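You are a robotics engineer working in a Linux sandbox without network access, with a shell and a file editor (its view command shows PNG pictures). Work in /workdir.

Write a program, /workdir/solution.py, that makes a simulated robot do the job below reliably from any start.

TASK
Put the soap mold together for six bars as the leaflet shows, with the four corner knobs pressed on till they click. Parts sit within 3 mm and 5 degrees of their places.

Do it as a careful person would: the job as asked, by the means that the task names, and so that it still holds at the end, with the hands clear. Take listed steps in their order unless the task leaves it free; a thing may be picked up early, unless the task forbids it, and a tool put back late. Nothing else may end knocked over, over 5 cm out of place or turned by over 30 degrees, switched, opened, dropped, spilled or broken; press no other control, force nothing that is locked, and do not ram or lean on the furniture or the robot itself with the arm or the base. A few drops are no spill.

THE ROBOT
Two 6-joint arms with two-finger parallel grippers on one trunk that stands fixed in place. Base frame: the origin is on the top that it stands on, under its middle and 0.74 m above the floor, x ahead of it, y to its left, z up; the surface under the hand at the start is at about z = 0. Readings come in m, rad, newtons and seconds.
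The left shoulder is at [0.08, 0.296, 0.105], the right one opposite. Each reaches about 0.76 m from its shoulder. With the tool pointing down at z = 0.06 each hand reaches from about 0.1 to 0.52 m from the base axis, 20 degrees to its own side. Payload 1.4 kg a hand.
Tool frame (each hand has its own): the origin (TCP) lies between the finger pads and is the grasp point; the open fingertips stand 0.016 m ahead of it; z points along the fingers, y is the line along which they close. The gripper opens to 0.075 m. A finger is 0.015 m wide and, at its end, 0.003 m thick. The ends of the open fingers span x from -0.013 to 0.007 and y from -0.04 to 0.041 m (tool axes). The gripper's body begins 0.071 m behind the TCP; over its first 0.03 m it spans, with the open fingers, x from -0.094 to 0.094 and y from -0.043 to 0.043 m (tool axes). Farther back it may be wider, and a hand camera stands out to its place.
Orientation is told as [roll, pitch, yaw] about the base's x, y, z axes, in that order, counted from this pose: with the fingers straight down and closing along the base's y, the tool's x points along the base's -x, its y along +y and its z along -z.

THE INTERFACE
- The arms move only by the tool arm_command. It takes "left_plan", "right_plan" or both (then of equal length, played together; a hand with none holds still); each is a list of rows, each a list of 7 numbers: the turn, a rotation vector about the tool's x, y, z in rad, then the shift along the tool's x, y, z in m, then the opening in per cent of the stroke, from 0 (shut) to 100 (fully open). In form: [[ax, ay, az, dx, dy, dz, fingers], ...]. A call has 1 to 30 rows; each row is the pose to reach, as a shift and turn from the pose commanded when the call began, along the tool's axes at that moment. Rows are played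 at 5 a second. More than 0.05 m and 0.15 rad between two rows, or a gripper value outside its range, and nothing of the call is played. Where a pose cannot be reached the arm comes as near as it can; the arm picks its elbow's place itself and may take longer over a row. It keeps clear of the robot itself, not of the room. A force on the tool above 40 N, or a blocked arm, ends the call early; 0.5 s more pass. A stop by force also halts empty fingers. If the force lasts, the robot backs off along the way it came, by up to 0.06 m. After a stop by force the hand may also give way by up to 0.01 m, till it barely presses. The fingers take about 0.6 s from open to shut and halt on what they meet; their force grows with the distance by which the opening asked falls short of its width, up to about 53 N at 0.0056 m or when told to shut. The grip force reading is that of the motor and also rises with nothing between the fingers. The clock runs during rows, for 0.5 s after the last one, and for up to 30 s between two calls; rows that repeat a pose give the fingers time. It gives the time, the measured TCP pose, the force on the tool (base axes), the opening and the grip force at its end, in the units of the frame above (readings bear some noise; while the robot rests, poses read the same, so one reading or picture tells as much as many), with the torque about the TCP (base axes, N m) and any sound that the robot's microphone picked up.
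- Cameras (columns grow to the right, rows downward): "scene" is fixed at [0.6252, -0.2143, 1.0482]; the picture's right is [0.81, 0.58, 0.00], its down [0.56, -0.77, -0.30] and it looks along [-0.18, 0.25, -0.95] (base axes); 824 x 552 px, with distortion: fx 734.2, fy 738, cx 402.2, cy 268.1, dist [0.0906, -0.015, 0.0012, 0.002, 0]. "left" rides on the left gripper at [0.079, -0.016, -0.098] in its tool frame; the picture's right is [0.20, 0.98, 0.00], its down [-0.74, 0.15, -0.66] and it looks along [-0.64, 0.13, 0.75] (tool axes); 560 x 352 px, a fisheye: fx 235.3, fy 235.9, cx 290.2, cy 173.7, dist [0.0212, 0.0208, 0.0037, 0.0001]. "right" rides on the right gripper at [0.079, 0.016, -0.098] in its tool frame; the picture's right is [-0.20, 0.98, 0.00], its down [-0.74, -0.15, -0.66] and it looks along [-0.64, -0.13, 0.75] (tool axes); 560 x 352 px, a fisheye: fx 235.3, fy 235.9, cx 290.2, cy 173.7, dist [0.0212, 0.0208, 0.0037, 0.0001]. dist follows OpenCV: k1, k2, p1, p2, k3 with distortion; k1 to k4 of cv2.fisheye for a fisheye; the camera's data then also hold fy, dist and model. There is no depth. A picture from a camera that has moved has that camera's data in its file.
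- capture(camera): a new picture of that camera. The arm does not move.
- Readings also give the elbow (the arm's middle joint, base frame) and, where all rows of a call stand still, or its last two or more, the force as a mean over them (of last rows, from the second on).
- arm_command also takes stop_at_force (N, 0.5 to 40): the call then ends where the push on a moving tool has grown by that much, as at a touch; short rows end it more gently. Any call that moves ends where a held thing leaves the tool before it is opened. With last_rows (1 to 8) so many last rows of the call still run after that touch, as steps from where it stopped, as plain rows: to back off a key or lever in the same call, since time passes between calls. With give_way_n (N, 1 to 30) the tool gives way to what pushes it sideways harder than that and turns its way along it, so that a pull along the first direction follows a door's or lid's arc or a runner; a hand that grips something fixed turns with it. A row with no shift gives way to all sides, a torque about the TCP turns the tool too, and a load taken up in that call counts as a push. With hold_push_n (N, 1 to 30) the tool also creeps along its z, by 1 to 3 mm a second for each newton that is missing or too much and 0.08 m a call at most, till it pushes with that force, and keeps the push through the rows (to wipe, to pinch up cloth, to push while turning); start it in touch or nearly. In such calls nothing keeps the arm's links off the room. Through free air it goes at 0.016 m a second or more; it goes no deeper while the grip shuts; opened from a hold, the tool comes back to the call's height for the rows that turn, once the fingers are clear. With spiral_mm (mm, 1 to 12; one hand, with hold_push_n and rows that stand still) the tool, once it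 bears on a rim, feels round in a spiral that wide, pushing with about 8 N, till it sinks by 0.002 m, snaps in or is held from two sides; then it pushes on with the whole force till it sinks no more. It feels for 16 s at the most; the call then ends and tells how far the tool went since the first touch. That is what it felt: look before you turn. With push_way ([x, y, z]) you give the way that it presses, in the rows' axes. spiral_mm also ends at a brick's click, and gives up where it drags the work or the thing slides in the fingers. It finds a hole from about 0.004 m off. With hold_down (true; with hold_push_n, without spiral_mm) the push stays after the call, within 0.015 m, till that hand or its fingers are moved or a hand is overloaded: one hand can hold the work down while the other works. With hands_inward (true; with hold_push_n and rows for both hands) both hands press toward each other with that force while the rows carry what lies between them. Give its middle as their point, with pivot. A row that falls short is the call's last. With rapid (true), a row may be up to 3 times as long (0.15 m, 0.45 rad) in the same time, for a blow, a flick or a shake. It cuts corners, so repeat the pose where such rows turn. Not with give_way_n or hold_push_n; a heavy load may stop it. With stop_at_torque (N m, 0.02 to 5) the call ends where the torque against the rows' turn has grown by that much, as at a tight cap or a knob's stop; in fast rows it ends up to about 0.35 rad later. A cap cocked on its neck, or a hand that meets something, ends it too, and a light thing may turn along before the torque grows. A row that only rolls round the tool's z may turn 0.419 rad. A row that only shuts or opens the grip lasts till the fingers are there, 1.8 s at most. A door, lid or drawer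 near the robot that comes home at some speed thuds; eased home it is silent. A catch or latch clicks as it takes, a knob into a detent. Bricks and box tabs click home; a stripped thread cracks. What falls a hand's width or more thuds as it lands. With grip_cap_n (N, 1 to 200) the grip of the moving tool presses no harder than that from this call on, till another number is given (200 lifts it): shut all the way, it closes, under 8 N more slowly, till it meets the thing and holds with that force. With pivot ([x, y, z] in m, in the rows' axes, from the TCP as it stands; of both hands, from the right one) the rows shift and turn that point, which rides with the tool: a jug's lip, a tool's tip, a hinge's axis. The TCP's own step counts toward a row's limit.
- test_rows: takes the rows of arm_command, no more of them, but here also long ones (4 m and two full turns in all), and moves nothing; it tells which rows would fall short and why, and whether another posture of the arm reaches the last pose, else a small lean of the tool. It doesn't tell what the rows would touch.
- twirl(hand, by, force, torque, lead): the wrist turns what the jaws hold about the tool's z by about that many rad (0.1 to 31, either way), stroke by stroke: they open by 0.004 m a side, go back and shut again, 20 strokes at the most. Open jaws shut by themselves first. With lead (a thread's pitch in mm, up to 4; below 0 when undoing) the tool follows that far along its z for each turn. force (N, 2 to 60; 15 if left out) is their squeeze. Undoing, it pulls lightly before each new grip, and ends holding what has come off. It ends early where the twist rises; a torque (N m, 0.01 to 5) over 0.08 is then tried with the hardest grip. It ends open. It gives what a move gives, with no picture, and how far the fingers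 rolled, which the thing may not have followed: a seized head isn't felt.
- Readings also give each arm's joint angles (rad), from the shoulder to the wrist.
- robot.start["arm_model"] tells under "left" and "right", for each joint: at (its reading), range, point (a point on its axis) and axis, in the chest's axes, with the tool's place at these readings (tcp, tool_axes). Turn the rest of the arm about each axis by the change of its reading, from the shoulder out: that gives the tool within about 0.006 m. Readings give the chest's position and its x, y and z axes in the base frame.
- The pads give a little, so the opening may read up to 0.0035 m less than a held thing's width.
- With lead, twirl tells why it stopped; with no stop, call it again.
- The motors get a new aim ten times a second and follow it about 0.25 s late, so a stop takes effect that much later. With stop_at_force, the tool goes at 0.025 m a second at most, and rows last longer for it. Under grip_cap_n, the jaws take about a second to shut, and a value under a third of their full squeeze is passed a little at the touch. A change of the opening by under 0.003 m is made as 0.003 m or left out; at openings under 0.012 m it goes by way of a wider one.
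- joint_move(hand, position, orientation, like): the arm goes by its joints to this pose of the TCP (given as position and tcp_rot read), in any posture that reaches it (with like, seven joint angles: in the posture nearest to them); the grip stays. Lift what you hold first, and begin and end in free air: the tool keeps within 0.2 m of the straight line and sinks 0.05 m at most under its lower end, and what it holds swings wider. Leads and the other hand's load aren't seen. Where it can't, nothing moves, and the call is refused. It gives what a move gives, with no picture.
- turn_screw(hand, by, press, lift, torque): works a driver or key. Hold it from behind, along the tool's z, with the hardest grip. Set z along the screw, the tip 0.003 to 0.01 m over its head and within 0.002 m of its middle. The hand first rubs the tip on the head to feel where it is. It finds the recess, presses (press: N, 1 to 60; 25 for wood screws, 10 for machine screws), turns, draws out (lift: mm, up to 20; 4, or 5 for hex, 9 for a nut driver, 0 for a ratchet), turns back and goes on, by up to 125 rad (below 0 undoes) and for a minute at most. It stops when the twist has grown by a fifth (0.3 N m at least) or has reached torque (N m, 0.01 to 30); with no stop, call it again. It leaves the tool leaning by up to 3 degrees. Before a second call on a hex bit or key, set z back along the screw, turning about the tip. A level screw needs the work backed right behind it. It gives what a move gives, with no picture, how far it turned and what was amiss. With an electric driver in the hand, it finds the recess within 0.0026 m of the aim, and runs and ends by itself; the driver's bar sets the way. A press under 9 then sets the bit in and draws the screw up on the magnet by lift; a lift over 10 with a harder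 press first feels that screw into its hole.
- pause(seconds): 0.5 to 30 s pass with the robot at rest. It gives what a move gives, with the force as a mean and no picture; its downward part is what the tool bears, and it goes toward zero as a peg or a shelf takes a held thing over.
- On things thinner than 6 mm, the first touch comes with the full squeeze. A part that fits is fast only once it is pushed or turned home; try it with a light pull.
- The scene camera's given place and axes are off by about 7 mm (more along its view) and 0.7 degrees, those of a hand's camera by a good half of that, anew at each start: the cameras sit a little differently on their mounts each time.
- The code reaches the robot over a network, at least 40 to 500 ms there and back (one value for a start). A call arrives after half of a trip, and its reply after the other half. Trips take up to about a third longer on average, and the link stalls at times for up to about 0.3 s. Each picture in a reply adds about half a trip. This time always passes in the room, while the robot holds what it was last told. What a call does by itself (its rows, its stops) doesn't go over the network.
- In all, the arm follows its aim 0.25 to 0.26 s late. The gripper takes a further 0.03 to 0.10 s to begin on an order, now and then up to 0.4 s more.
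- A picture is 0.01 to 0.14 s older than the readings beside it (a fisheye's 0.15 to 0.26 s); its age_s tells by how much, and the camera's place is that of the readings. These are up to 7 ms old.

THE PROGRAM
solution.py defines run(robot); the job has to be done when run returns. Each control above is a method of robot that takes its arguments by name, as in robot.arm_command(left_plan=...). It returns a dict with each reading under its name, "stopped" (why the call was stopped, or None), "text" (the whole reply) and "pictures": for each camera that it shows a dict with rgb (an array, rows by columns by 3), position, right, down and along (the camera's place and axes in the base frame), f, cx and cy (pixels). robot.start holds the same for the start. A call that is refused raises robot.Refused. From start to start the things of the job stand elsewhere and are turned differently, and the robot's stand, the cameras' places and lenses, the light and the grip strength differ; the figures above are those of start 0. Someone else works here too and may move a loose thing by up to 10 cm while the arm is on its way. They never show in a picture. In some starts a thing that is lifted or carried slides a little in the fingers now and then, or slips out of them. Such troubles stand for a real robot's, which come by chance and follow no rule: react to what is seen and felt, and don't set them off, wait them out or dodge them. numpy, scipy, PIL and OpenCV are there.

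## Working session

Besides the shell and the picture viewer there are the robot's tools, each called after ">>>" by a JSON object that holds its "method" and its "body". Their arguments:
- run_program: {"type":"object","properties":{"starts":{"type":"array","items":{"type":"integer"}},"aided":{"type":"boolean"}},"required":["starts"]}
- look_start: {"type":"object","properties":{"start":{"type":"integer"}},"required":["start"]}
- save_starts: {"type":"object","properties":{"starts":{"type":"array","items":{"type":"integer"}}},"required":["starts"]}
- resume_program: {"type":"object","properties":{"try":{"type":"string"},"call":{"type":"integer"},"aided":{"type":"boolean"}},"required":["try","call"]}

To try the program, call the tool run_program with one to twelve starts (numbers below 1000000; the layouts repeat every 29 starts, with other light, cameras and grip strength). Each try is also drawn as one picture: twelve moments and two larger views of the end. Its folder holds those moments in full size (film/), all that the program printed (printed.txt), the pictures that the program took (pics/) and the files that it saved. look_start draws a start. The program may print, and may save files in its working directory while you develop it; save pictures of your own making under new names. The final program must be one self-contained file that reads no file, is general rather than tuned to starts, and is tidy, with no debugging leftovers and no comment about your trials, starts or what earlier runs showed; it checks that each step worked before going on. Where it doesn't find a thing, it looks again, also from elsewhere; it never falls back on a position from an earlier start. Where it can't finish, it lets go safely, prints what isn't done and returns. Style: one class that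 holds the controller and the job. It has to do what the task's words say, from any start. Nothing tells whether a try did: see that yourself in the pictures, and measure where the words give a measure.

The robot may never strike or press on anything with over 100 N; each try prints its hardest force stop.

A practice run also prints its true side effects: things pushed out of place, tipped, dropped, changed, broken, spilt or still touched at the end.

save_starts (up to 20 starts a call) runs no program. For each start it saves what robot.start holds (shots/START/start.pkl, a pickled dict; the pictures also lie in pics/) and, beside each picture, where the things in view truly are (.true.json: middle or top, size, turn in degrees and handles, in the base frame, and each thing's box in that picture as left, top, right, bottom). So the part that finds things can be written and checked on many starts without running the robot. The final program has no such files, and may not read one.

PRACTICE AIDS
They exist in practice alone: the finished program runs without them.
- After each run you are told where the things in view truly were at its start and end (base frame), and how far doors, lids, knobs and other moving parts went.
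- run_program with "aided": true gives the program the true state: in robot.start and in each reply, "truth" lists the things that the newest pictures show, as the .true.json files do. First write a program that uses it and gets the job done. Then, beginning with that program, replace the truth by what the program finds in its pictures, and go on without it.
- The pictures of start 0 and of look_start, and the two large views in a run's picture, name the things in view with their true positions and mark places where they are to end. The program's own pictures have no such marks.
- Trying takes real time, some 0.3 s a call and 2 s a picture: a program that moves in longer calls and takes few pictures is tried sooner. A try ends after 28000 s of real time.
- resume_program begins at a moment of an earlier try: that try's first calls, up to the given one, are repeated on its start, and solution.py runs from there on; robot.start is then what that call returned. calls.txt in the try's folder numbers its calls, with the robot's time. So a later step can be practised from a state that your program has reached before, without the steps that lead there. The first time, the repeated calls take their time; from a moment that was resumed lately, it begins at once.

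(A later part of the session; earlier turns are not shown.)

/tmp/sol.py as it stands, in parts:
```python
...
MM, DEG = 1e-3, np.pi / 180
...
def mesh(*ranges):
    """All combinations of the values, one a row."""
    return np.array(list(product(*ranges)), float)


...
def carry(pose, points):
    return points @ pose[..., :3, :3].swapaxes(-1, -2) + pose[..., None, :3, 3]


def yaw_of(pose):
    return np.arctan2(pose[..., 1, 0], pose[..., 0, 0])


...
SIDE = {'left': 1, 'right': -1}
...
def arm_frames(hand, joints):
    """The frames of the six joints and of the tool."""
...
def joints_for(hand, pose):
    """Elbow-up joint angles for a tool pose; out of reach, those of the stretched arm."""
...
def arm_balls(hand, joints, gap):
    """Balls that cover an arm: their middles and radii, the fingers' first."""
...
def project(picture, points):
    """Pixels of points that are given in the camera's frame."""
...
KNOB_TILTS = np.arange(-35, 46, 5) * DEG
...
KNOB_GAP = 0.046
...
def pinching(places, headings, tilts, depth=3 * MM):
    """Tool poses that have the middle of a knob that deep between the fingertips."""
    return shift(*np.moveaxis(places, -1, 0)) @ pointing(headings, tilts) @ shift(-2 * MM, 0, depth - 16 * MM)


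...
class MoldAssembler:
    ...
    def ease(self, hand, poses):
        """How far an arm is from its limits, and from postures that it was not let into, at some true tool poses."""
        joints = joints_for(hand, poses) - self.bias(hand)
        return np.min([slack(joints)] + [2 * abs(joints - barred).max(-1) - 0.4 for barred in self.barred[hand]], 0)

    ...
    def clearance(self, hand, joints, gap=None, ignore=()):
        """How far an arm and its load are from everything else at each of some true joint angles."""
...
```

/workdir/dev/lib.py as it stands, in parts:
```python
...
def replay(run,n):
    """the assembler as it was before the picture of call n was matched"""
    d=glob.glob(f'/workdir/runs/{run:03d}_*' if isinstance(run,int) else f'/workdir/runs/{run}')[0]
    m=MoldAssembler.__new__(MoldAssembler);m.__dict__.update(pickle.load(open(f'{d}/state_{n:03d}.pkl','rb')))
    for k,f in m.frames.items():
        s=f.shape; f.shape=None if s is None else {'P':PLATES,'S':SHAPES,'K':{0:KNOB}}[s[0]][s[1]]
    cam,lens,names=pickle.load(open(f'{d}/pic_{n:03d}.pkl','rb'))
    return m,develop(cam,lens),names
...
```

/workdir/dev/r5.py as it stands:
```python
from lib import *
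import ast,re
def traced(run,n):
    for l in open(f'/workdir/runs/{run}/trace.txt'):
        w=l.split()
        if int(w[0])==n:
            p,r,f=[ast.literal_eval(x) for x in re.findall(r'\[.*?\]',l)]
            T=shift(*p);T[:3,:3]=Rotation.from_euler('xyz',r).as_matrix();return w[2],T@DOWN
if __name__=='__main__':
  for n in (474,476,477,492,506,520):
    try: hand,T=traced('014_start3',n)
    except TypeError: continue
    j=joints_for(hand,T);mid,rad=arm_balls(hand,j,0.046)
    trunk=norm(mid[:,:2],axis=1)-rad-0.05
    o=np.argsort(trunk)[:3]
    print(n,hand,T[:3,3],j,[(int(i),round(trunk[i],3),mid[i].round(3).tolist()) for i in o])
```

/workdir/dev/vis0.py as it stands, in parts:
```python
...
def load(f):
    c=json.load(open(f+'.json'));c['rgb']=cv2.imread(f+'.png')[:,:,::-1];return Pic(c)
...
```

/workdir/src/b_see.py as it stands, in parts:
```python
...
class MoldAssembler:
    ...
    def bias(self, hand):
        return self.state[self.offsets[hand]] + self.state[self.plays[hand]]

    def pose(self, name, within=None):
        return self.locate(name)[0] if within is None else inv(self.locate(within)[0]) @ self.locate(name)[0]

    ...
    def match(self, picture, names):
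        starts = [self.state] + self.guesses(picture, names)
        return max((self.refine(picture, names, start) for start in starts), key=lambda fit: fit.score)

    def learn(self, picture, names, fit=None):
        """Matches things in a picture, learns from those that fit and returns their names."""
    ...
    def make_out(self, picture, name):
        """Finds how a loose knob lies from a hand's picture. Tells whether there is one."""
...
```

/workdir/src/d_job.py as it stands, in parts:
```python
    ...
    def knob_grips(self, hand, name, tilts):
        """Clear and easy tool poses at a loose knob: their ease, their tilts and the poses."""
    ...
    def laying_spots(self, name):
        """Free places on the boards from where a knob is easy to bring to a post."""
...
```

View /tmp/a.jpg

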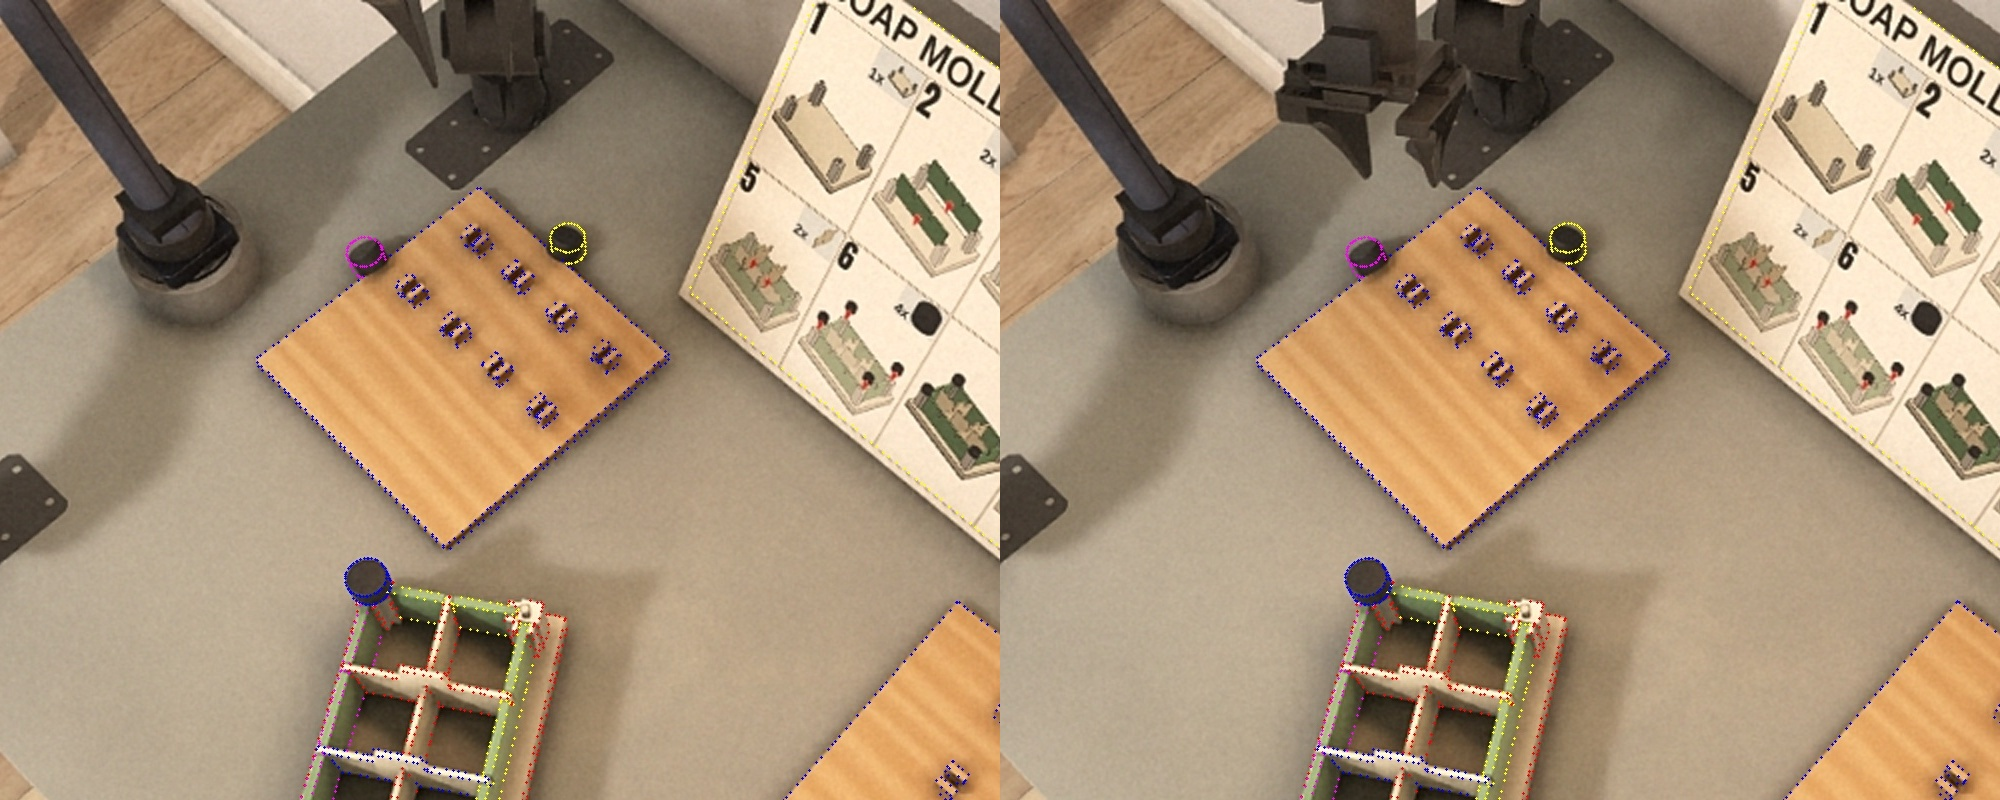

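```bash
cd /workdir/dev; export OMP_NUM_THREADS=1 OPENBLAS_NUM_THREADS=1; cat > /tmp/x.py <<'EOF'
from r5 import *
m,pic,names=replay('017_start27',351)
print(m.pose('leaflet')[:3,3],yaw_of(m.pose('leaflet'))/DEG, m.bias('left')/DEG)
for n in (352,361,370):
    hand,T=traced('017_start27',n)
    j=joints_for(hand,T)+m.bias(hand);mid,rad=arm_balls(hand,j,0.046)
    F=arm_frames(hand,j)
    print(n,j,'elbow',F[2,:3,3],'wrist',F[3,:3,3]); print(np.c_[mid[-8:],rad[-8:]])
    print(m.clearance(hand,j))
EOF
PYTHONPATH=. python3 /tmp/x.py; python3 - <<'EOF'
import json
t=json.load(open('/workdir/shots/27/pics/000_scene.true.json'))
for x in t['things']: print({k:v for k,v in x.items() if k!='box'})
EOF
```

```text
{'name': 'soap mold base', 'centre': [0.504, 0.017, 0.042], 'size': [0.22, 0.152, 0.083], 'yaw': -111.0, 'tilt': 0, 'foot_top_z': [0.0, 0.083]}
{'name': 'long mold wall', 'centre': [0.769, 0.04, 0.035], 'size': [0.166, 0.006, 0.05], 'yaw': 3.0, 'tilt': 0, 'foot_top_z': [0.01, 0.06]}
{'name': 'short mold wall', 'centre': [0.153, 0.138, 0.035], 'size': [0.098, 0.006, 0.05], 'yaw': 90.0, 'tilt': 0, 'foot_top_z': [0.01, 0.06]}
{'name': 'cross divider', 'centre': [0.257, 0.138, 0.045], 'size': [0.118, 0.004, 0.07], 'yaw': 90.0, 'tilt': 0, 'foot_top_z': [0.01, 0.08]}
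{'name': 'long mold wall', 'centre': [0.765, 0.11, 0.035], 'size': [0.166, 0.006, 0.05], 'yaw': 3.0, 'tilt': 0, 'foot_top_z': [0.01, 0.06]}
{'name': 'short mold wall', 'centre': [0.205, 0.138, 0.035], 'size': [0.098, 0.006, 0.05], 'yaw': 90.0, 'tilt': 0, 'foot_top_z': [0.01, 0.06]}
{'name': 'cross divider', 'centre': [0.309, 0.138, 0.045], 'size': [0.118, 0.004, 0.07], 'yaw': 90.0, 'tilt': 0, 'foot_top_z': [0.01, 0.08]}
{'name': 'long divider', 'centre': [0.762, 0.18, 0.035], 'size': [0.186, 0.004, 0.05], 'yaw': 3.0, 'tilt': 0, 'foot_top_z': [0.01, 0.06]}
{'name': 'corner knob', 'centre': [0.206, 0.223, 0.014], 'size': [0.029, 0.029, 0.017], 'yaw': 171.0, 'tilt': 28, 'foot_top_z': [-0.001, 0.03]}
{'name': 'corner knob', 'centre': [0.125, 0.012, 0.019], 'size': [0.029, 0.029, 0.017], 'yaw': 84.0, 'tilt': 0, 'foot_top_z': [0.01, 0.027]}
{'name': 'corner knob', 'centre': [0.102, 0.1, 0.015], 'size': [0.029, 0.029, 0.017], 'yaw': 71.0, 'tilt': 35, 'foot_top_z': [-0.003, 0.033]}
{'name': 'corner knob', 'centre': [0.333, 0.012, 0.019], 'size': [0.029, 0.029, 0.017], 'yaw': 150.0, 'tilt': 0, 'foot_top_z': [0.01, 0.027]}
{'name': 'soap mold leaflet', 'centre': [0.516, 0.349, 0.133], 'size': [0.42, 0.193, 0.265], 'yaw': -1.0, 'tilt': 0, 'foot_top_z': [0.0, 0.265]}
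{'name': 'parts board', 'centre': [0.225, 0.093, 0.012], 'size': [0.23, 0.24, 0.024], 'yaw': 0.0, 'tilt': 0, 'foot_top_z': [0.0, 0.024]}
{'name': 'parts board', 'centre': [0.766, 0.105, 0.012], 'size': [0.23, 0.24, 0.024], 'yaw': 3.0, 'tilt': 0, 'foot_top_z': [0.0, 0.024]}Traceback (most recent call last):
  File "/tmp/x.py", line 1, in <module>
    from r5 import *
  File "/workdir/dev/r5.py", line 1, in <module>
    from lib import *
  File "/workdir/dev/lib.py", line 1, in <module>
    import sys,os,glob,pickle,json,time,cv2,numpy as np
ModuleNotFoundError: No module named 'cv2'
```

View /workdir/runs/017_start27/film.png

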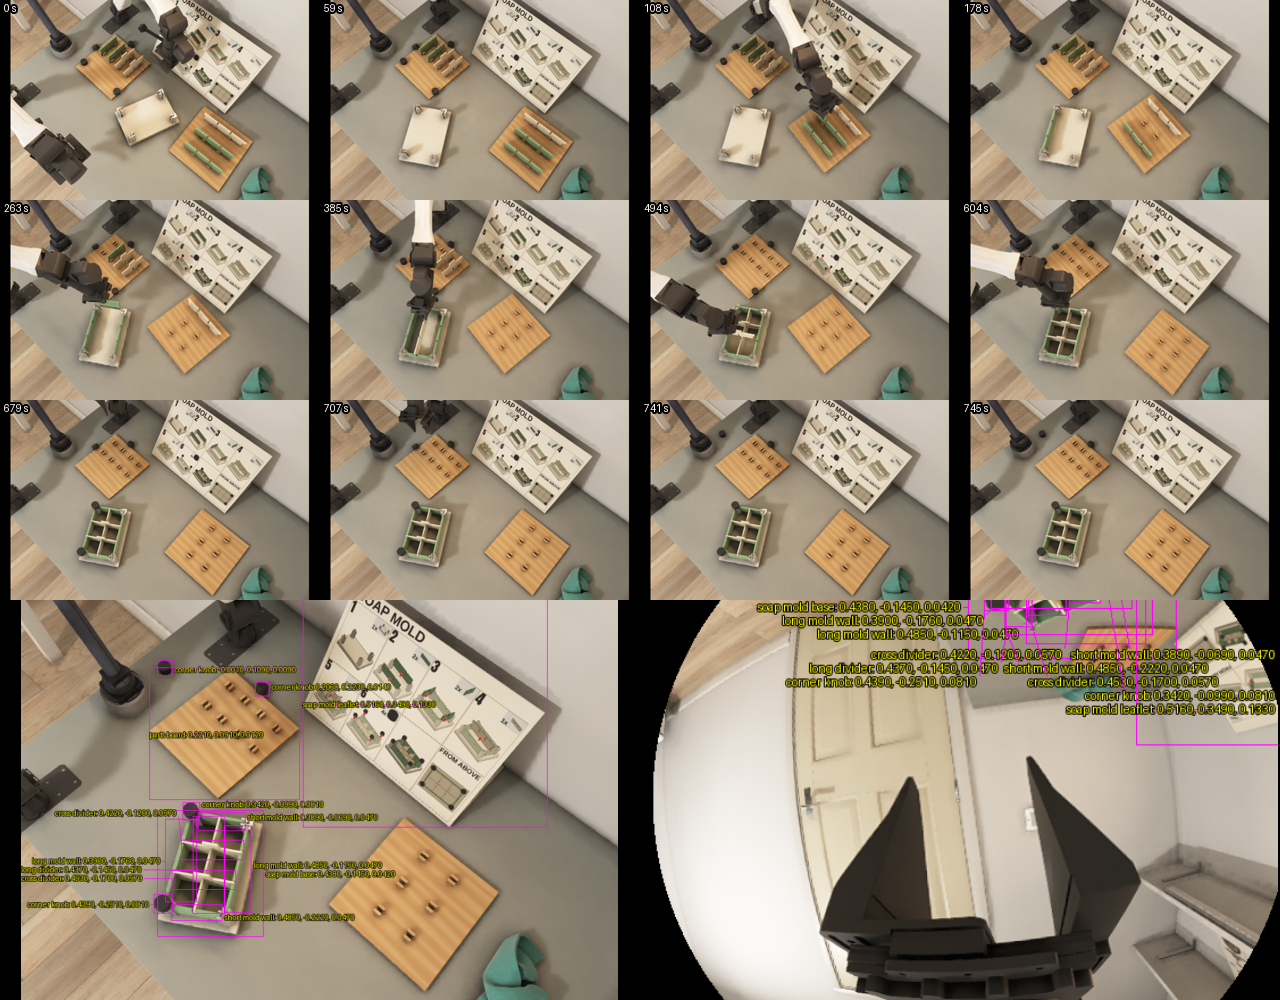

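```bash
cd /workdir/dev; export OMP_NUM_THREADS=1 OPENBLAS_NUM_THREADS=1; cp /tmp/x.py x.py; python3 x.py
```

```text
[ 0.51   0.353 -0.   ] -1.6174695891492092 [-0.741 -0.029  0.271  2.328 -1.857  2.674]
352 [-0.805 -0.553  1.667  1.37  -0.075 -0.059] elbow [-0.022  0.385  0.33 ] wrist [0.112 0.246 0.492]
[[ 0.143  0.214  0.433  0.042]
 [ 0.112  0.246  0.492  0.042]
 [-0.022  0.385  0.33   0.05 ]
 [-0.002  0.364  0.405  0.042]
 [ 0.034  0.327  0.436  0.036]
 [ 0.071  0.288  0.463  0.036]
 [ 0.027  0.335  0.216  0.042]
 [ 0.003  0.359  0.271  0.042]]
0.02363158618514289
361 [-0.908 -0.555  1.992  1.079  0.019  0.085] elbow [-0.013  0.394  0.329] wrist [0.131 0.209 0.422]
[[ 0.158  0.175  0.362  0.042]
 [ 0.131  0.209  0.422  0.042]
 [-0.013  0.394  0.329  0.05 ]
 [ 0.019  0.353  0.392  0.042]
 [ 0.055  0.306  0.405  0.036]
 [ 0.092  0.26   0.413  0.036]
 [ 0.03   0.338  0.215  0.042]
 [ 0.009  0.365  0.271  0.042]]
0.023474926143610304
370 [-1.065 -0.529  1.966  1.149 -0.052 -0.081] elbow [0.005 0.399 0.333] wrist [0.119 0.194 0.425]
[[0.138 0.16  0.362 0.042]
 [0.119 0.194 0.425 0.042]
 [0.005 0.399 0.333 0.05 ]
 [0.03  0.353 0.395 0.042]
 [0.059 0.302 0.408 0.036]
 [0.088 0.25  0.416 0.036]
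 [0.038 0.34  0.217 0.042]
 [0.022 0.369 0.273 0.042]]
0.02522105600547559
```

```bash
cd /workdir/dev; export OMP_NUM_THREADS=1 OPENBLAS_NUM_THREADS=1; cat > x.py <<'EOF'
from r5 import *
ims=[]
for run,n in (('017_start27',351),('017_start0',22),('017_start28',197),('017_start25',7)):
    import glob
    n=min((int(f[-7:-4]) for f in glob.glob(f'/workdir/runs/{run}/state_*')),key=lambda k:abs(k-max(n,20))+1000*(pickle.load(open(f'/workdir/runs/{run}/pic_{k:03d}.pkl','rb'))[0]!='scene'))
    m,pic,names=replay(run,n)
    L=m.pose('leaflet');print(run,n,L[:3,3],yaw_of(L)/DEG)
    im=cv2.resize(np.uint8(pic.rgb[:,:,::-1]),None,fx=1.2,fy=1.2)
    for y,c in ((0.08,(255,0,0)),(0.10,(0,255,0)),(0.12,(0,0,255))):
        P=np.c_[np.linspace(-0.7,0.6,60),np.full(60,y),np.zeros(60)]
        for u in project(pic,carry(inv(m.pose('scene'))@L,P)): cv2.circle(im,(int(u[0]*1.2),int(u[1]*1.2)),1,c,-1)
    ims.append(im)
cv2.imwrite('/tmp/a.jpg',np.vstack([np.hstack(ims[:2]),np.hstack(ims[2:])]))
EOF
python3 x.py; python3 - <<'EOF'
import json
for s in range(29):
    t=json.load(open(f'/workdir/shots/{s}/pics/000_scene.true.json'))
    print(s,[(x['centre'][:2],x['yaw']) for x in t['things'] if 'leaflet' in x['name']],end='; ')
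EOF
```

```text
017_start27 351 [ 0.51   0.353 -0.   ] -1.6174695891492092
017_start0 21 [ 0.497  0.359 -0.   ] 0.05985481783949739
017_start28 197 [0.499 0.345 0.001] 0.0949884709584378
017_start25 22 [ 0.646  0.223 -0.   ] -88.94587071611909
0 [([0.491, 0.348], 0.0)]; 1 [([0.47, 0.344], 0.0)]; 2 []; 3 [([0.521, 0.348], 0.0)]; 4 [([0.455, 0.339], -2.0)]; 5 [([0.444, 0.349], 1.0)]; 6 [([0.455, 0.347], -1.0)]; 7 [([0.487, 0.348], 1.0)]; 8 [([0.521, 0.349], 0.0)]; 9 [([0.492, 0.344], 1.0)]; 10 [([0.395, 0.349], -1.0)]; 11 [([0.488, 0.352], 0.0)]; 12 [([0.502, 0.343], -3.0)]; 13 [([0.5, 0.343], 0.0)]; 14 [([0.479, 0.348], 0.0)]; 15 [([0.404, 0.347], 2.0)]; 16 [([0.474, 0.342], -2.0)]; 17 [([0.497, 0.347], 0.0)]; 18 [([0.584, 0.343], 1.0)]; 19 [([0.529, 0.347], 0.0)]; 20 [([0.5, 0.343], 0.0)]; 21 [([0.489, 0.341], 0.0)]; 22 []; 23 [([0.501, 0.345], -1.0)]; 24 [([0.524, 0.344], -2.0)]; 25 []; 26 [([0.525, 0.348], -1.0)]; 27 [([0.516, 0.349], -1.0)]; 28 [([0.495, 0.343], 0.0)]; 
```

View /tmp/a.jpg

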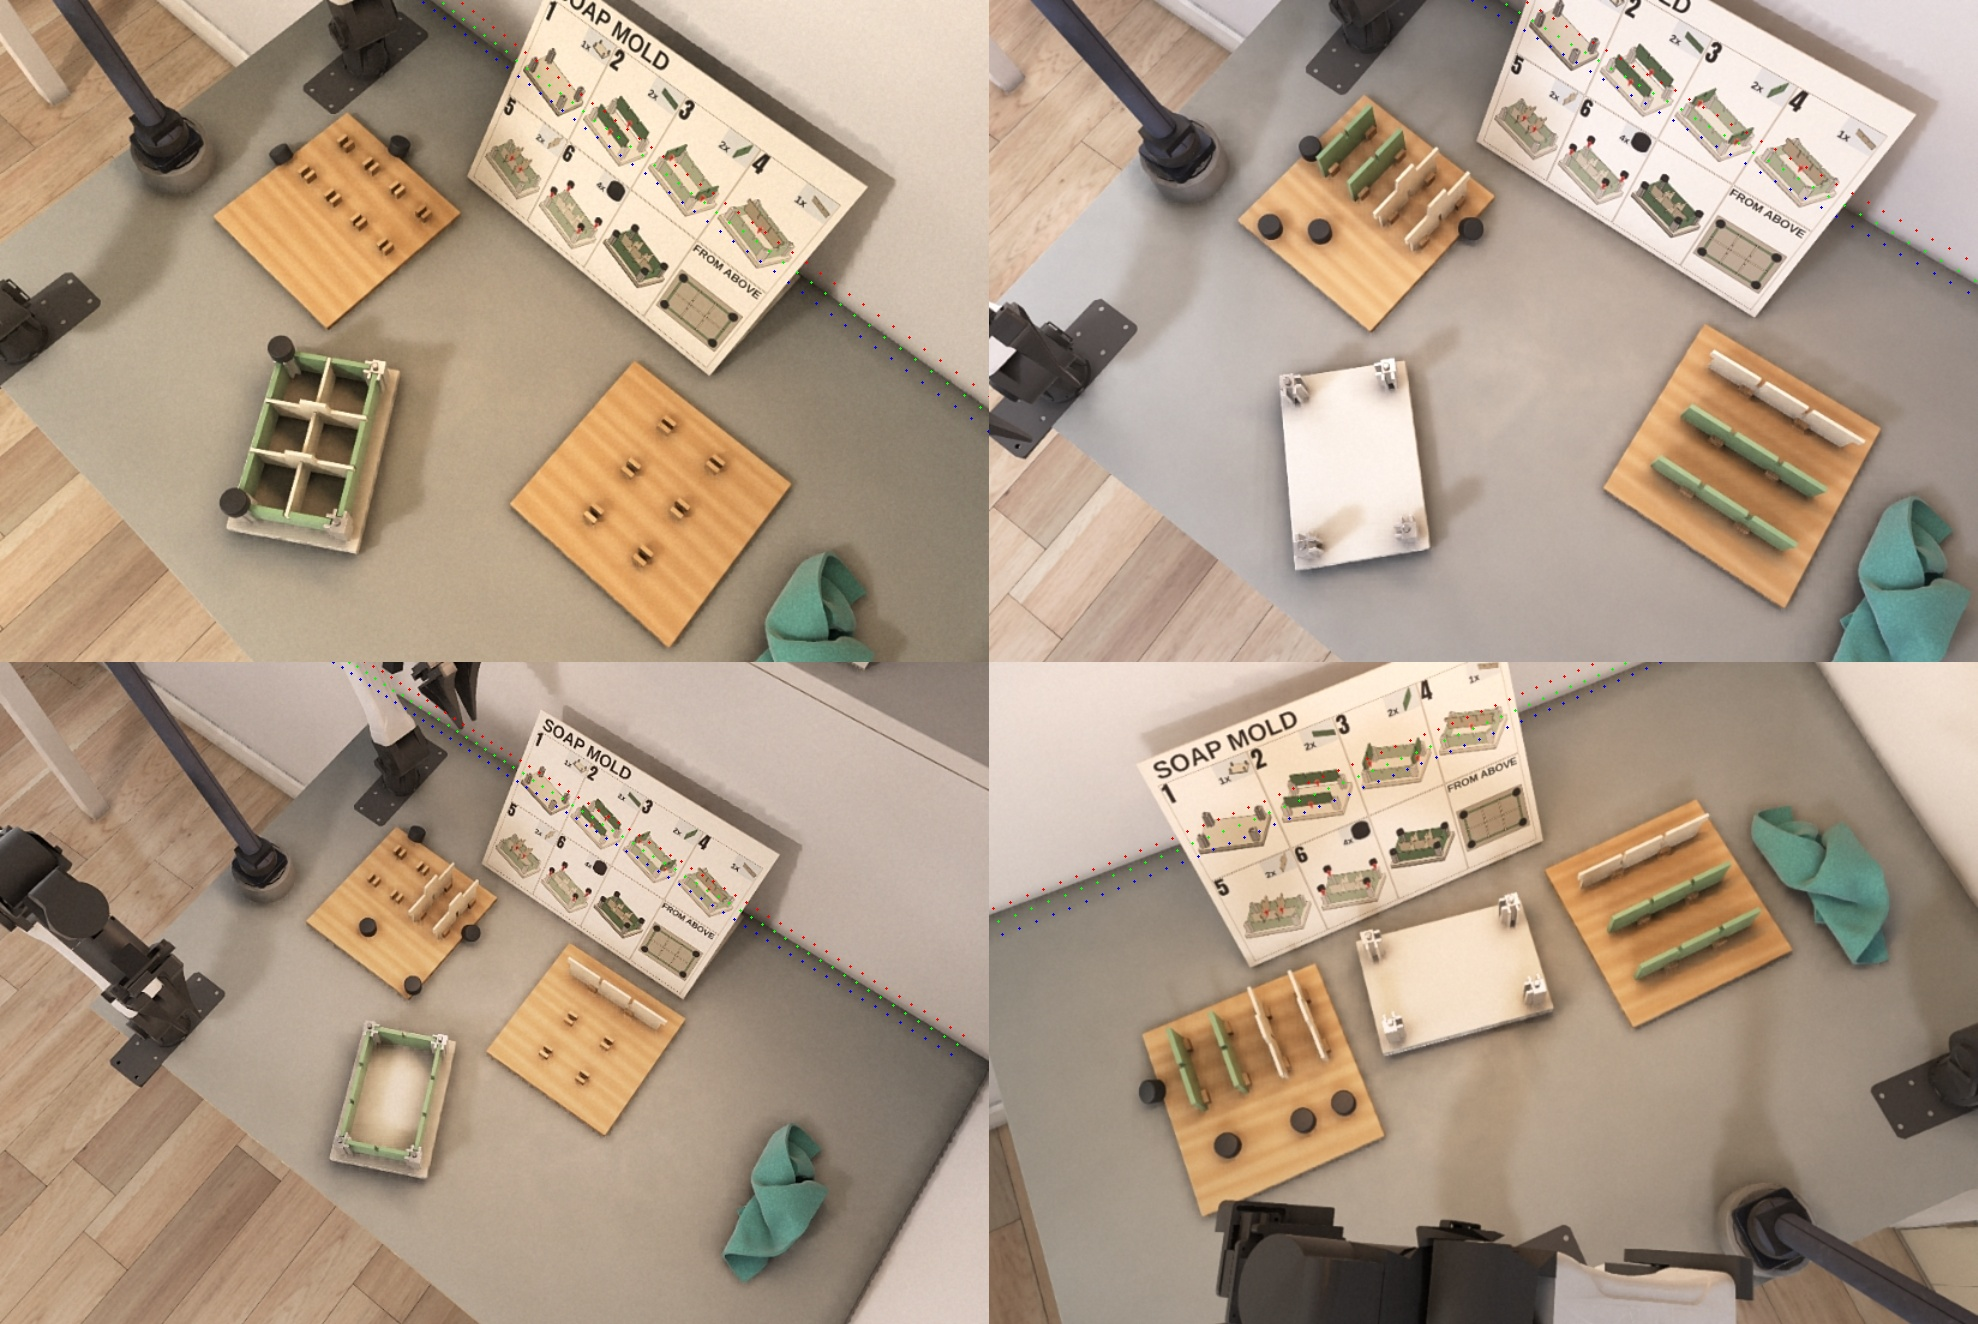

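```bash
cd /workdir; tail -45 runs/017_start25/log.txt | cut -c1-200; echo; grep -n -E "^> |!!|arm_command|joint_move|knob plan|pressed|   end|   at |rests|face" runs/017_start19/log.txt | tail -52 | head -36| cut -c1-220; ls runs/017_start19/m*
```

```text
           ~~~~~~~~~~~~^^
  File "solution.py", line 1670, in advance
    self.fit_plate(kinds[0])
    ~~~~~~~~~~~~~~^^^^^^^^^^
  File "solution.py", line 1821, in g
    r = f(self, *a, **k)
  File "solution.py", line 1477, in fit_plate
    self.deliver(hand, part)
    ~~~~~~~~~~~~^^^^^^^^^^^^
  File "solution.py", line 1465, in deliver
    self.insert(hand, part, seat)
    ~~~~~~~~~~~^^^^^^^^^^^^^^^^^^
  File "solution.py", line 1821, in g
    r = f(self, *a, **k)
  File "solution.py", line 1491, in insert
    self.let_go(hand, part, seat, 0.02)
    ~~~~~~~~~~~^^^^^^^^^^^^^^^^^^^^^^^^
  File "solution.py", line 1443, in let_go
    self.check()
    ~~~~~~~~~~^^
  File "solution.py", line 1450, in check
    self.look(hand, part)
    ~~~~~~~~~^^^^^^^^^^^^
  File "solution.py", line 1812, in look
    return _Base.look(self, hand, *needed, **kw)
           ~~~~~~~~~~^^^^^^^^^^^^^^^^^^^^^^^^^^^
  File "solution.py", line 890, in look
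    fit = self.match(picture, names)
  File "solution.py", line 1795, in match
    return _Base.match(self, picture, names)
           ~~~~~~~~~~~^^^^^^^^^^^^^^^^^^^^^^
  File "solution.py", line 716, in match
    starts = [self.state] + self.guesses(picture, names)
                            ~~~~~~~~~~~~^^^^^^^^^^^^^^^^
  File "solution.py", line 661, in guesses
    basis, sizes, _ = np.linalg.svd(swing, full_matrices=False)
                      ~~~~~~~~~~~~~^^^^^^^^^^^^^^^^^^^^^^^^^^^^
    u, s, vh = gufunc(a, signature=signature)
               ~~~~~~^^^^^^^^^^^^^^^^^^^^^^^^
    raise LinAlgError("SVD did not converge")
numpy.linalg.LinAlgError: SVD did not converge

rss 256 calls 250 clock 481.5 cpu 57.619103768

377:   at base [ 0.425 -0.157] 150 | long board [0.787 0.084] -2 | short board [0.228 0.091] -1 knobs 1
378:> fit_knob #453 t=867 []
379:> inspect #453 t=867 ['knob 1']
381:     rests 0/8:-0 88/15:-2 88/15:10 88/15:1 88/15:10 88/15:9 88/15:-1 32/15:26 32/15:-2
383:   knob plan knob 1 0 None [0.357 0.202 0.015] [ 0.438 -0.043  0.898]
384:!! mishap no hand gets at the knob 1
386:> withdraw #458 t=877 ['left']
387:> withdraw #458 t=877 ['right']
388:> survey #461 t=884 []
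393:   at base [ 0.425 -0.157] 150 | long board [0.787 0.084] -2 | short board [0.228 0.091] -1 knobs 1
394:> fit_knob #464 t=892 []
395:> inspect #464 t=892 ['knob 1']
397:     rests 0/8:0 88/15:-4 88/15:8 88/15:3 88/15:11 88/15:10 88/15:-2 32/15:26 32/15:-4
399:   knob plan knob 1 0 None [0.357 0.202 0.015] [ 0.441 -0.049  0.896]
400:!! mishap no hand gets at the knob 1
402:> withdraw #469 t=902 ['left']
403:> withdraw #469 t=902 ['right']
404:> survey #472 t=909 []
409:   at base [ 0.425 -0.157] 150 | long board [0.787 0.084] -2 | short board [0.228 0.091] -1 knobs 1
410:> fit_knob #475 t=917 []
411:> inspect #475 t=917 ['knob 1']
413:     rests 0/8:1 88/15:-1 88/15:9 88/15:0 88/15:13 88/15:12 88/15:-3 32/15:27 32/15:-0
415:   knob plan knob 1 0 None [0.357 0.202 0.015] [ 0.44  -0.044  0.897]
416:!! mishap no hand gets at the knob 1
418:> withdraw #480 t=928 ['left']
419:> withdraw #480 t=928 ['right']
420:> survey #483 t=934 []
425:   at base [ 0.425 -0.157] 150 | long board [0.788 0.084] -2 | short board [0.228 0.091] -1 knobs 1
426:> fit_knob #486 t=944 []
427:> inspect #486 t=944 ['knob 1']
429:     rests 0/8:5 88/15:3 88/15:8 88/15:4 88/15:10 88/15:1 88/15:2 32/15:29 32/15:-4
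431:   knob plan knob 1 0 None [0.356 0.202 0.015] [ 0.43  -0.042  0.902]
432:!! mishap no hand gets at the knob 1
434:> withdraw #491 t=955 ['left']
435:> withdraw #491 t=955 ['right']
436:> survey #494 t=962 []
runs/017_start19/m457_scene.jpg
runs/017_start19/m458_right.jpg
runs/017_start19/m468_scene.jpg
runs/017_start19/m469_right.jpg
runs/017_start19/m479_scene.jpg
runs/017_start19/m480_right.jpg
runs/017_start19/m490_scene.jpg
runs/017_start19/m491_right.jpg
runs/017_start19/m500_scene.jpg
runs/017_start19/m501_right.jpg
runs/017_start19/m511_scene.jpg
runs/017_start19/m512_right.jpg
```

```bash
cd /workdir/dev; export OMP_NUM_THREADS=1 OPENBLAS_NUM_THREADS=1; cat > x.py <<'EOF'
from r5 import *
import glob
n=max(int(f[-7:-4]) for f in glob.glob(f'/workdir/runs/017_start25/state_*'))
m,pic,names=replay('017_start25',n)
print(n,names,np.isfinite(m.cov).all(),np.isfinite(m.state).all(),np.linalg.eigvalsh(m.cov)[[0,-1]])
svd=np.linalg.svd
def s(a,**k):
    print(a.shape,np.isfinite(a).all(),abs(a).max()); return svd(a,**k)
np.linalg.svd=s
try: print(m.match(pic,names).quality)
except Exception as e: print(e)
EOF
python3 x.py
```

```text
247 ['cross divider 3', 'base', 'long wall 0', 'long wall 1', 'long divider 2', 'short wall 0', 'short wall 1', 'cross divider 2'] True True [-0.  0.]
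(156, 1377) True 0.2779190472891705
SVD did not converge
```

View /workdir/runs/017_start19/m457_scene.jpg

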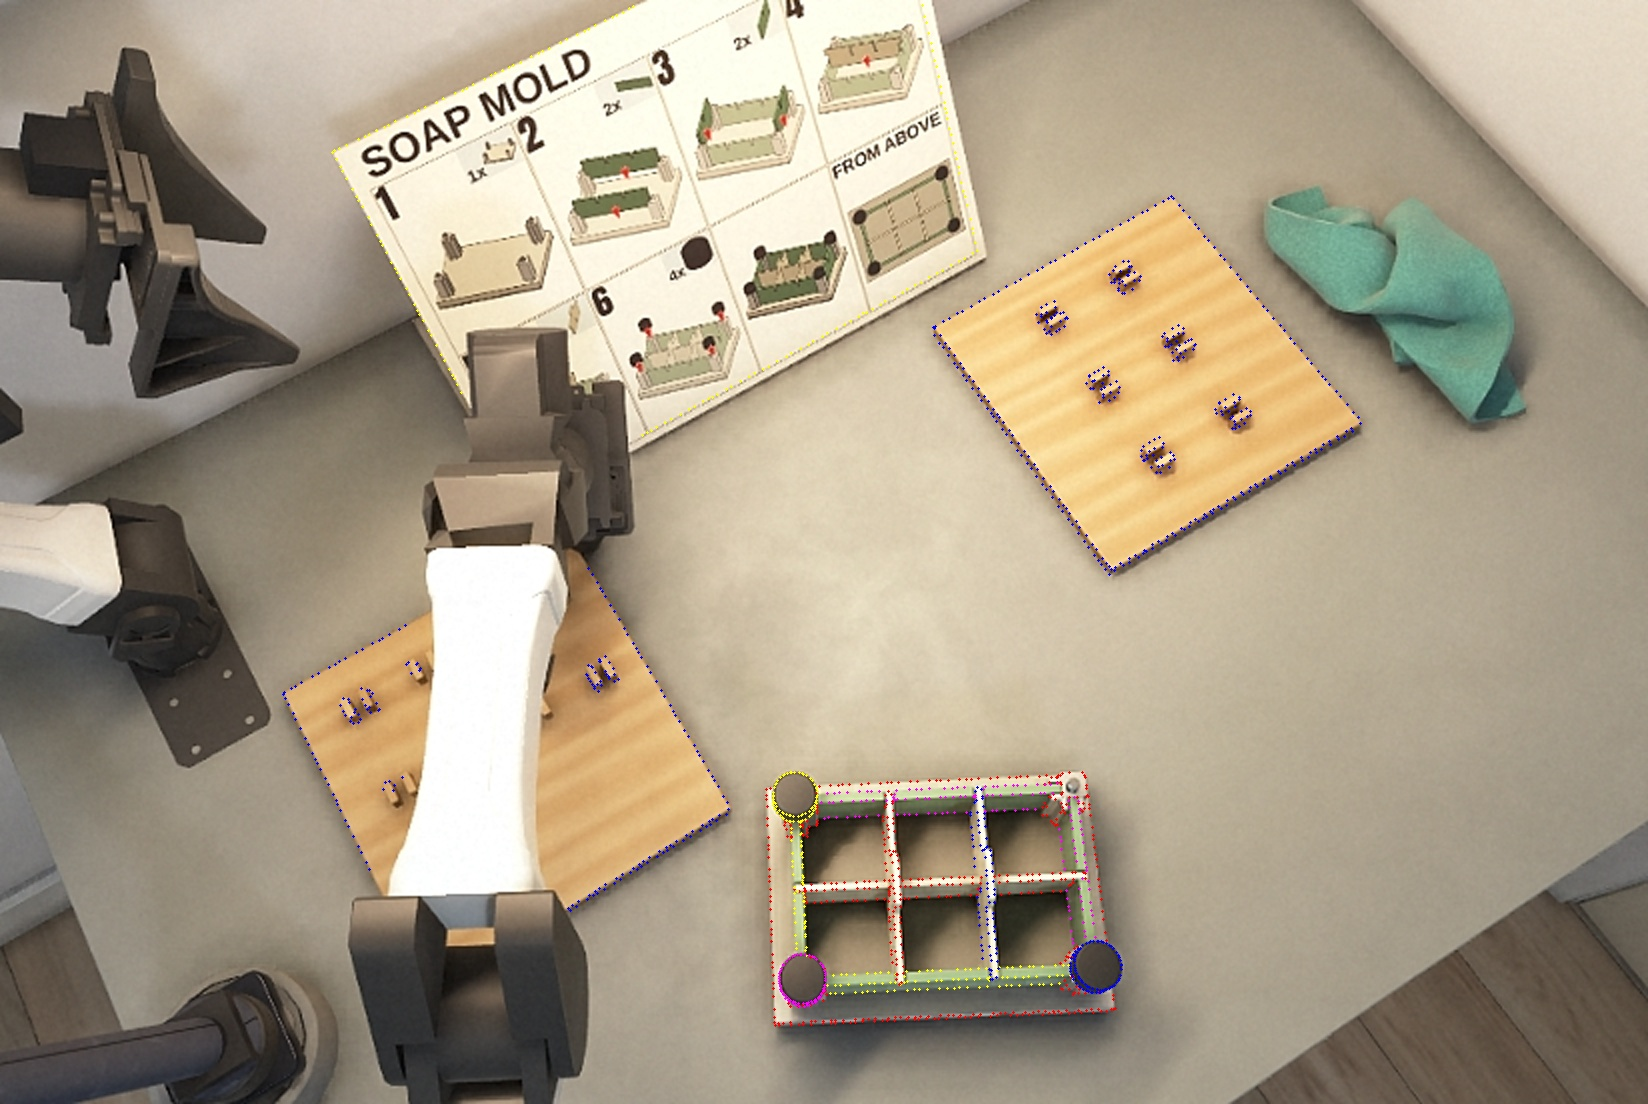

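```bash
cd /workdir/dev; export OMP_NUM_THREADS=1 OPENBLAS_NUM_THREADS=1; cat t7.py; cat > x.py <<'EOF'
from r5 import *
import glob
print(sorted(int(f[-7:-4]) for f in glob.glob(f'/workdir/runs/017_start19/state_*'))[-14:])
m,pic,names=replay('017_start19',456)
name='knob 1'
m.learn(pic,names); m.make_out(pic,name)
print(m.pose(name))
for hand in SIDE:
    e,t,tools=m.knob_grips(hand,name,KNOB_TILTS); print(hand,e,t/DEG)
    pose=m.pose(name);axis=pose[:3,Z];lean=norm(axis[:2])
    headings, tilts = mesh(np.arctan2(axis[Y], axis[X]) + np.array([0, np.pi]), KNOB_TILTS).T
    tools = pinching(pose[:3, 3] + 6 * MM * lean * axis[Z] * axis, headings, tilts, (3 + 4 * lean ** 2) * MM)
    print(m.ease(hand,tools).round(2)); print((m.clearance(hand,joints_for(hand,tools),KNOB_GAP,[name])/MM).round(0))
print(m.laying_spots(name))
EOF
python3 x.py
```

```text
from t4 import *
for n in map(int,sys.argv[1:]):
    r,m,pic,off=world(n)
    for k in m.things():
        if k[:-2] in PLATES: m.frames[k].shape=None
    if m.pose('base')[0,3]>0.44 and m.pose('short board')[1,3]<0.3: m.add('base',None,planar(0.43,-0.17,-60*DEG),spread(0,0))
    K=[x for x in r.true if 'knob' in x['name']]
    for name in m.waiting('knob'):
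        x=min(K,key=lambda x:norm(m.pose(name)[:2,3]-off[:2]-x['centre'][:2]));c=np.array(x['centre'])+off
        rests=[p for p,s in m.knob_rests(c) if abs(np.arccos(p[2,2])/DEG-x['tilt'])<15 and abs(p[2,3]-c[2])<0.004]
        if not rests: print(n,name,'no rest',x);continue
        m.add(name,None,rests[0],spread(0,0))
    o=f'{n}'
    for name in m.waiting('knob'):
        merit,hand,tool=m.plan_knob(name)
        if hand: o+=f' {hand[0]}{merit:.2f}';continue
        P=m.pose(name);side=abs(P[2,2])<0.3
        o+=f' [{P[:2,3]} t{np.arccos(P[2,2])/DEG:.0f}'
        for turn in (np.arange(0,360,45) if side else [0]):
            m.add(name,None,shift(*P[:3,3])@spin(Z,turn*DEG)@shift(*-P[:3,3])@P,spread(0,0))
            try:
                hand,tool=m.plan_relay(name);held=inv(tool)@m.pose(name);sp=m.laying_spots(name)
                end=next((t for _,t in m.ranked([q for _ in range(5) for q in m.layings(hand,held,sp)]) if m.can_lay(hand,name,t)),None)
                o+=f' {hand[0]}{np.arccos(min(1,(end@held)[2,2]))/DEG:.0f}'
            except RuntimeError as e: o+=' X'
        o+=']'
    print(o,flush=True)
[439, 451, 453, 456, 464, 467, 475, 478, 486, 489, 496, 499, 507, 510]
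     rests 0/8:-0 88/15:-2 88/15:10 88/15:1 88/15:10 88/15:9 88/15:-1 32/15:26 32/15:-2
[[ 0.898  0.037  0.438  0.357]
 [-0.02   0.999 -0.043  0.202]
 [-0.439  0.03   0.898  0.015]
 [ 0.     0.     0.     1.   ]]
left [] []
[-0.28 -0.16 -0.05  0.05  0.16  0.26  0.37  0.47  0.57  0.68  0.78  0.89  0.85  0.75  0.66  0.57  0.48 -0.81 -0.81 -0.82 -0.83 -0.84 -0.85 -0.86 -0.88 -0.89 -0.91 -0.92
 -0.94 -0.95 -0.97 -0.98 -1.   -1.01]
[-59. -61. -71. -77. -74. -64. -70. -83. -92. -90. -82. -90. -88. -80. -80. -76. -68. -61. -53. -53. -60. -66. -68. -74. -80. -89. -89. -82. -92. -91. -82. -74. -67.
 -67.]
right [] []
[-0.3  -0.25 -0.21 -0.17 -0.13 -0.1  -0.06 -0.04 -0.04 -0.04 -0.04 -0.04 -0.04 -0.04 -0.04 -0.04 -0.04 -0.04 -0.04 -0.04 -0.04 -0.04 -0.04 -0.04 -0.05 -0.08 -0.12 -0.16
 -0.2  -0.24 -0.29 -0.34 -0.4  -0.46]
[-11. -12. -13. -14. -14. -14. -13. -11. -10.  -9.  -7.  -5.  -7.  -8.  -5.  -1.   2.  -2.  -0.  -1.  -1.  -4.  -7.  -8.  -5.  -6.  -9. -10. -12. -14. -15. -16. -16.
 -16.]
[[ 0.146  0.002  0.023]
 [ 0.147  0.032  0.024]
 [ 0.147  0.062  0.024]
 [ 0.166  0.002  0.024]
 [ 0.167  0.032  0.024]
 [ 0.167  0.062  0.024]
 [ 0.186  0.002  0.024]
 [ 0.187  0.032  0.024]
 [ 0.187  0.062  0.024]
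 [ 0.206  0.001  0.024]
 [ 0.207  0.031  0.024]
 [ 0.207  0.061  0.024]
 [ 0.226  0.001  0.024]
 [ 0.227  0.031  0.024]
 [ 0.227  0.061  0.024]
 [ 0.246  0.     0.024]
 [ 0.247  0.03   0.024]
 [ 0.247  0.06   0.024]
 [ 0.266 -0.     0.024]
 [ 0.267  0.03   0.024]
 [ 0.267  0.06   0.024]
 [ 0.286 -0.     0.024]
 [ 0.287  0.03   0.024]
 [ 0.287  0.06   0.024]
 [ 0.306 -0.001  0.024]
 [ 0.307  0.029  0.024]
 [ 0.307  0.059  0.024]]
```

```bash
cd /workdir; grep -n -E "^> (fit_knob|inspect|reach_for|lay|put)|!!|arm_command|joint_move|knob plan" runs/017_start3/log.txt | tail -42 | cut -c1-260; grep -E "arm_command" runs/017_start13/log.txt | cut -c1-260
```

```text
278:   #337 arm_command None ['heard: snap']
288:> fit_knob #343 t=796 []
289:> inspect #343 t=796 ['knob 1']
293:   knob plan knob 1 0 None [0.096 0.079 0.015] [-0.482  0.018  0.876]
296:> reach_for #349 t=825 ['right', 'knob 1', 0.046, 0.055]
300:> lay_down #357 t=839 ['right', 'knob 1']
307:> fit_knob #364 t=857 []
308:> inspect #364 t=857 ['knob 1']
313:   knob plan knob 1 0.24 right [0.282 0.005 0.019] [-0.    -0.001  1.   ]
314:> reach_for #366 t=865 ['right', 'knob 1', 0.046, 0.055]
318:> put_on #374 t=880 ['right', 'knob 1']
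324:   #386 arm_command None ['heard: snap']
334:> fit_knob #392 t=917 []
335:> inspect #392 t=917 ['knob 0']
340:   knob plan knob 0 0.16 right [0.09  0.16  0.009] [-0.001 -0.     1.   ]
341:> reach_for #395 t=928 ['right', 'knob 0', 0.046, 0.055]
343:   #398 arm_command None ["right hand out of reach, approached as far as the arm can: row 3 (row 3: the arm would meet the robot's body; short by 0.004 m and 0.0 rad)"]
344:!! mishap the right arm was stopped: it cannot go there
354:> fit_knob #407 t=955 []
355:> inspect #407 t=955 ['knob 0']
360:   knob plan knob 0 0.16 right [0.09  0.159 0.009] [-0.001  0.     1.   ]
361:> reach_for #410 t=967 ['right', 'knob 0', 0.046, 0.055]
363:   #413 arm_command None ["right hand out of reach, approached as far as the arm can: row 2 (row 2: the arm would meet the robot's body; short by 0.003 m and 0.0 rad)"]
364:!! mishap the right arm was stopped: it cannot go there
368:   #418 arm_command None ['right hand out of reach, approached as far as the arm can: row 9 (row 9: the arm would meet the other arm; short by 0.012 m and 0.017 rad)']
369:!! mishap the right arm was stopped: it cannot go there
379:> fit_knob #427 t=1002 []
380:> inspect #427 t=1002 ['knob 0']
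385:   knob plan knob 0 0 None [0.09  0.16  0.009] [-0.001  0.     1.   ]
386:   #432 arm_command None ["right hand out of reach, approached as far as the arm can: row 25 (row 25: the arm would meet the robot's body; short by 0.009 m and 0.017 rad)"]
387:!! mishap the right arm was stopped: it cannot go there
397:> fit_knob #440 t=1045 []
398:> inspect #440 t=1045 ['knob 0']
403:   knob plan knob 0 0 None [0.09  0.16  0.009] [-0.002  0.001  1.   ]
406:> reach_for #446 t=1069 ['right', 'knob 0', 0.046, 0.055]
408:   #449 arm_command None ["right hand out of reach, approached as far as the arm can: row 4 (row 4: the arm would meet the robot's body; short by 0.009 m and 0.0 rad)"]
409:!! mishap the right arm was stopped: it cannot go there
419:> fit_knob #458 t=1093 []
420:> inspect #458 t=1093 ['knob 0']
425:   knob plan knob 0 0 None [0.09  0.159 0.009] [-0.001 -0.001  1.   ]
426:   #463 arm_command None ["right hand out of reach, approached as far as the arm can: row 19 (row 19: the arm would meet the robot's body; short by 0.012 m and 0.017 rad)"]
427:!! mishap the right arm was stopped: it cannot go there
   #307 arm_command None ['heard: snap']
   #360 arm_command None ['heard: snap']
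   #408 arm_command None ['heard: snap']
   #422 arm_command None ['right hand out of reach, approached as far as the arm can: row 3 (row 3: the arm would meet the other arm; short by 0.003 m and 0.0 rad)']
   #455 arm_command None ['heard: snap']
```

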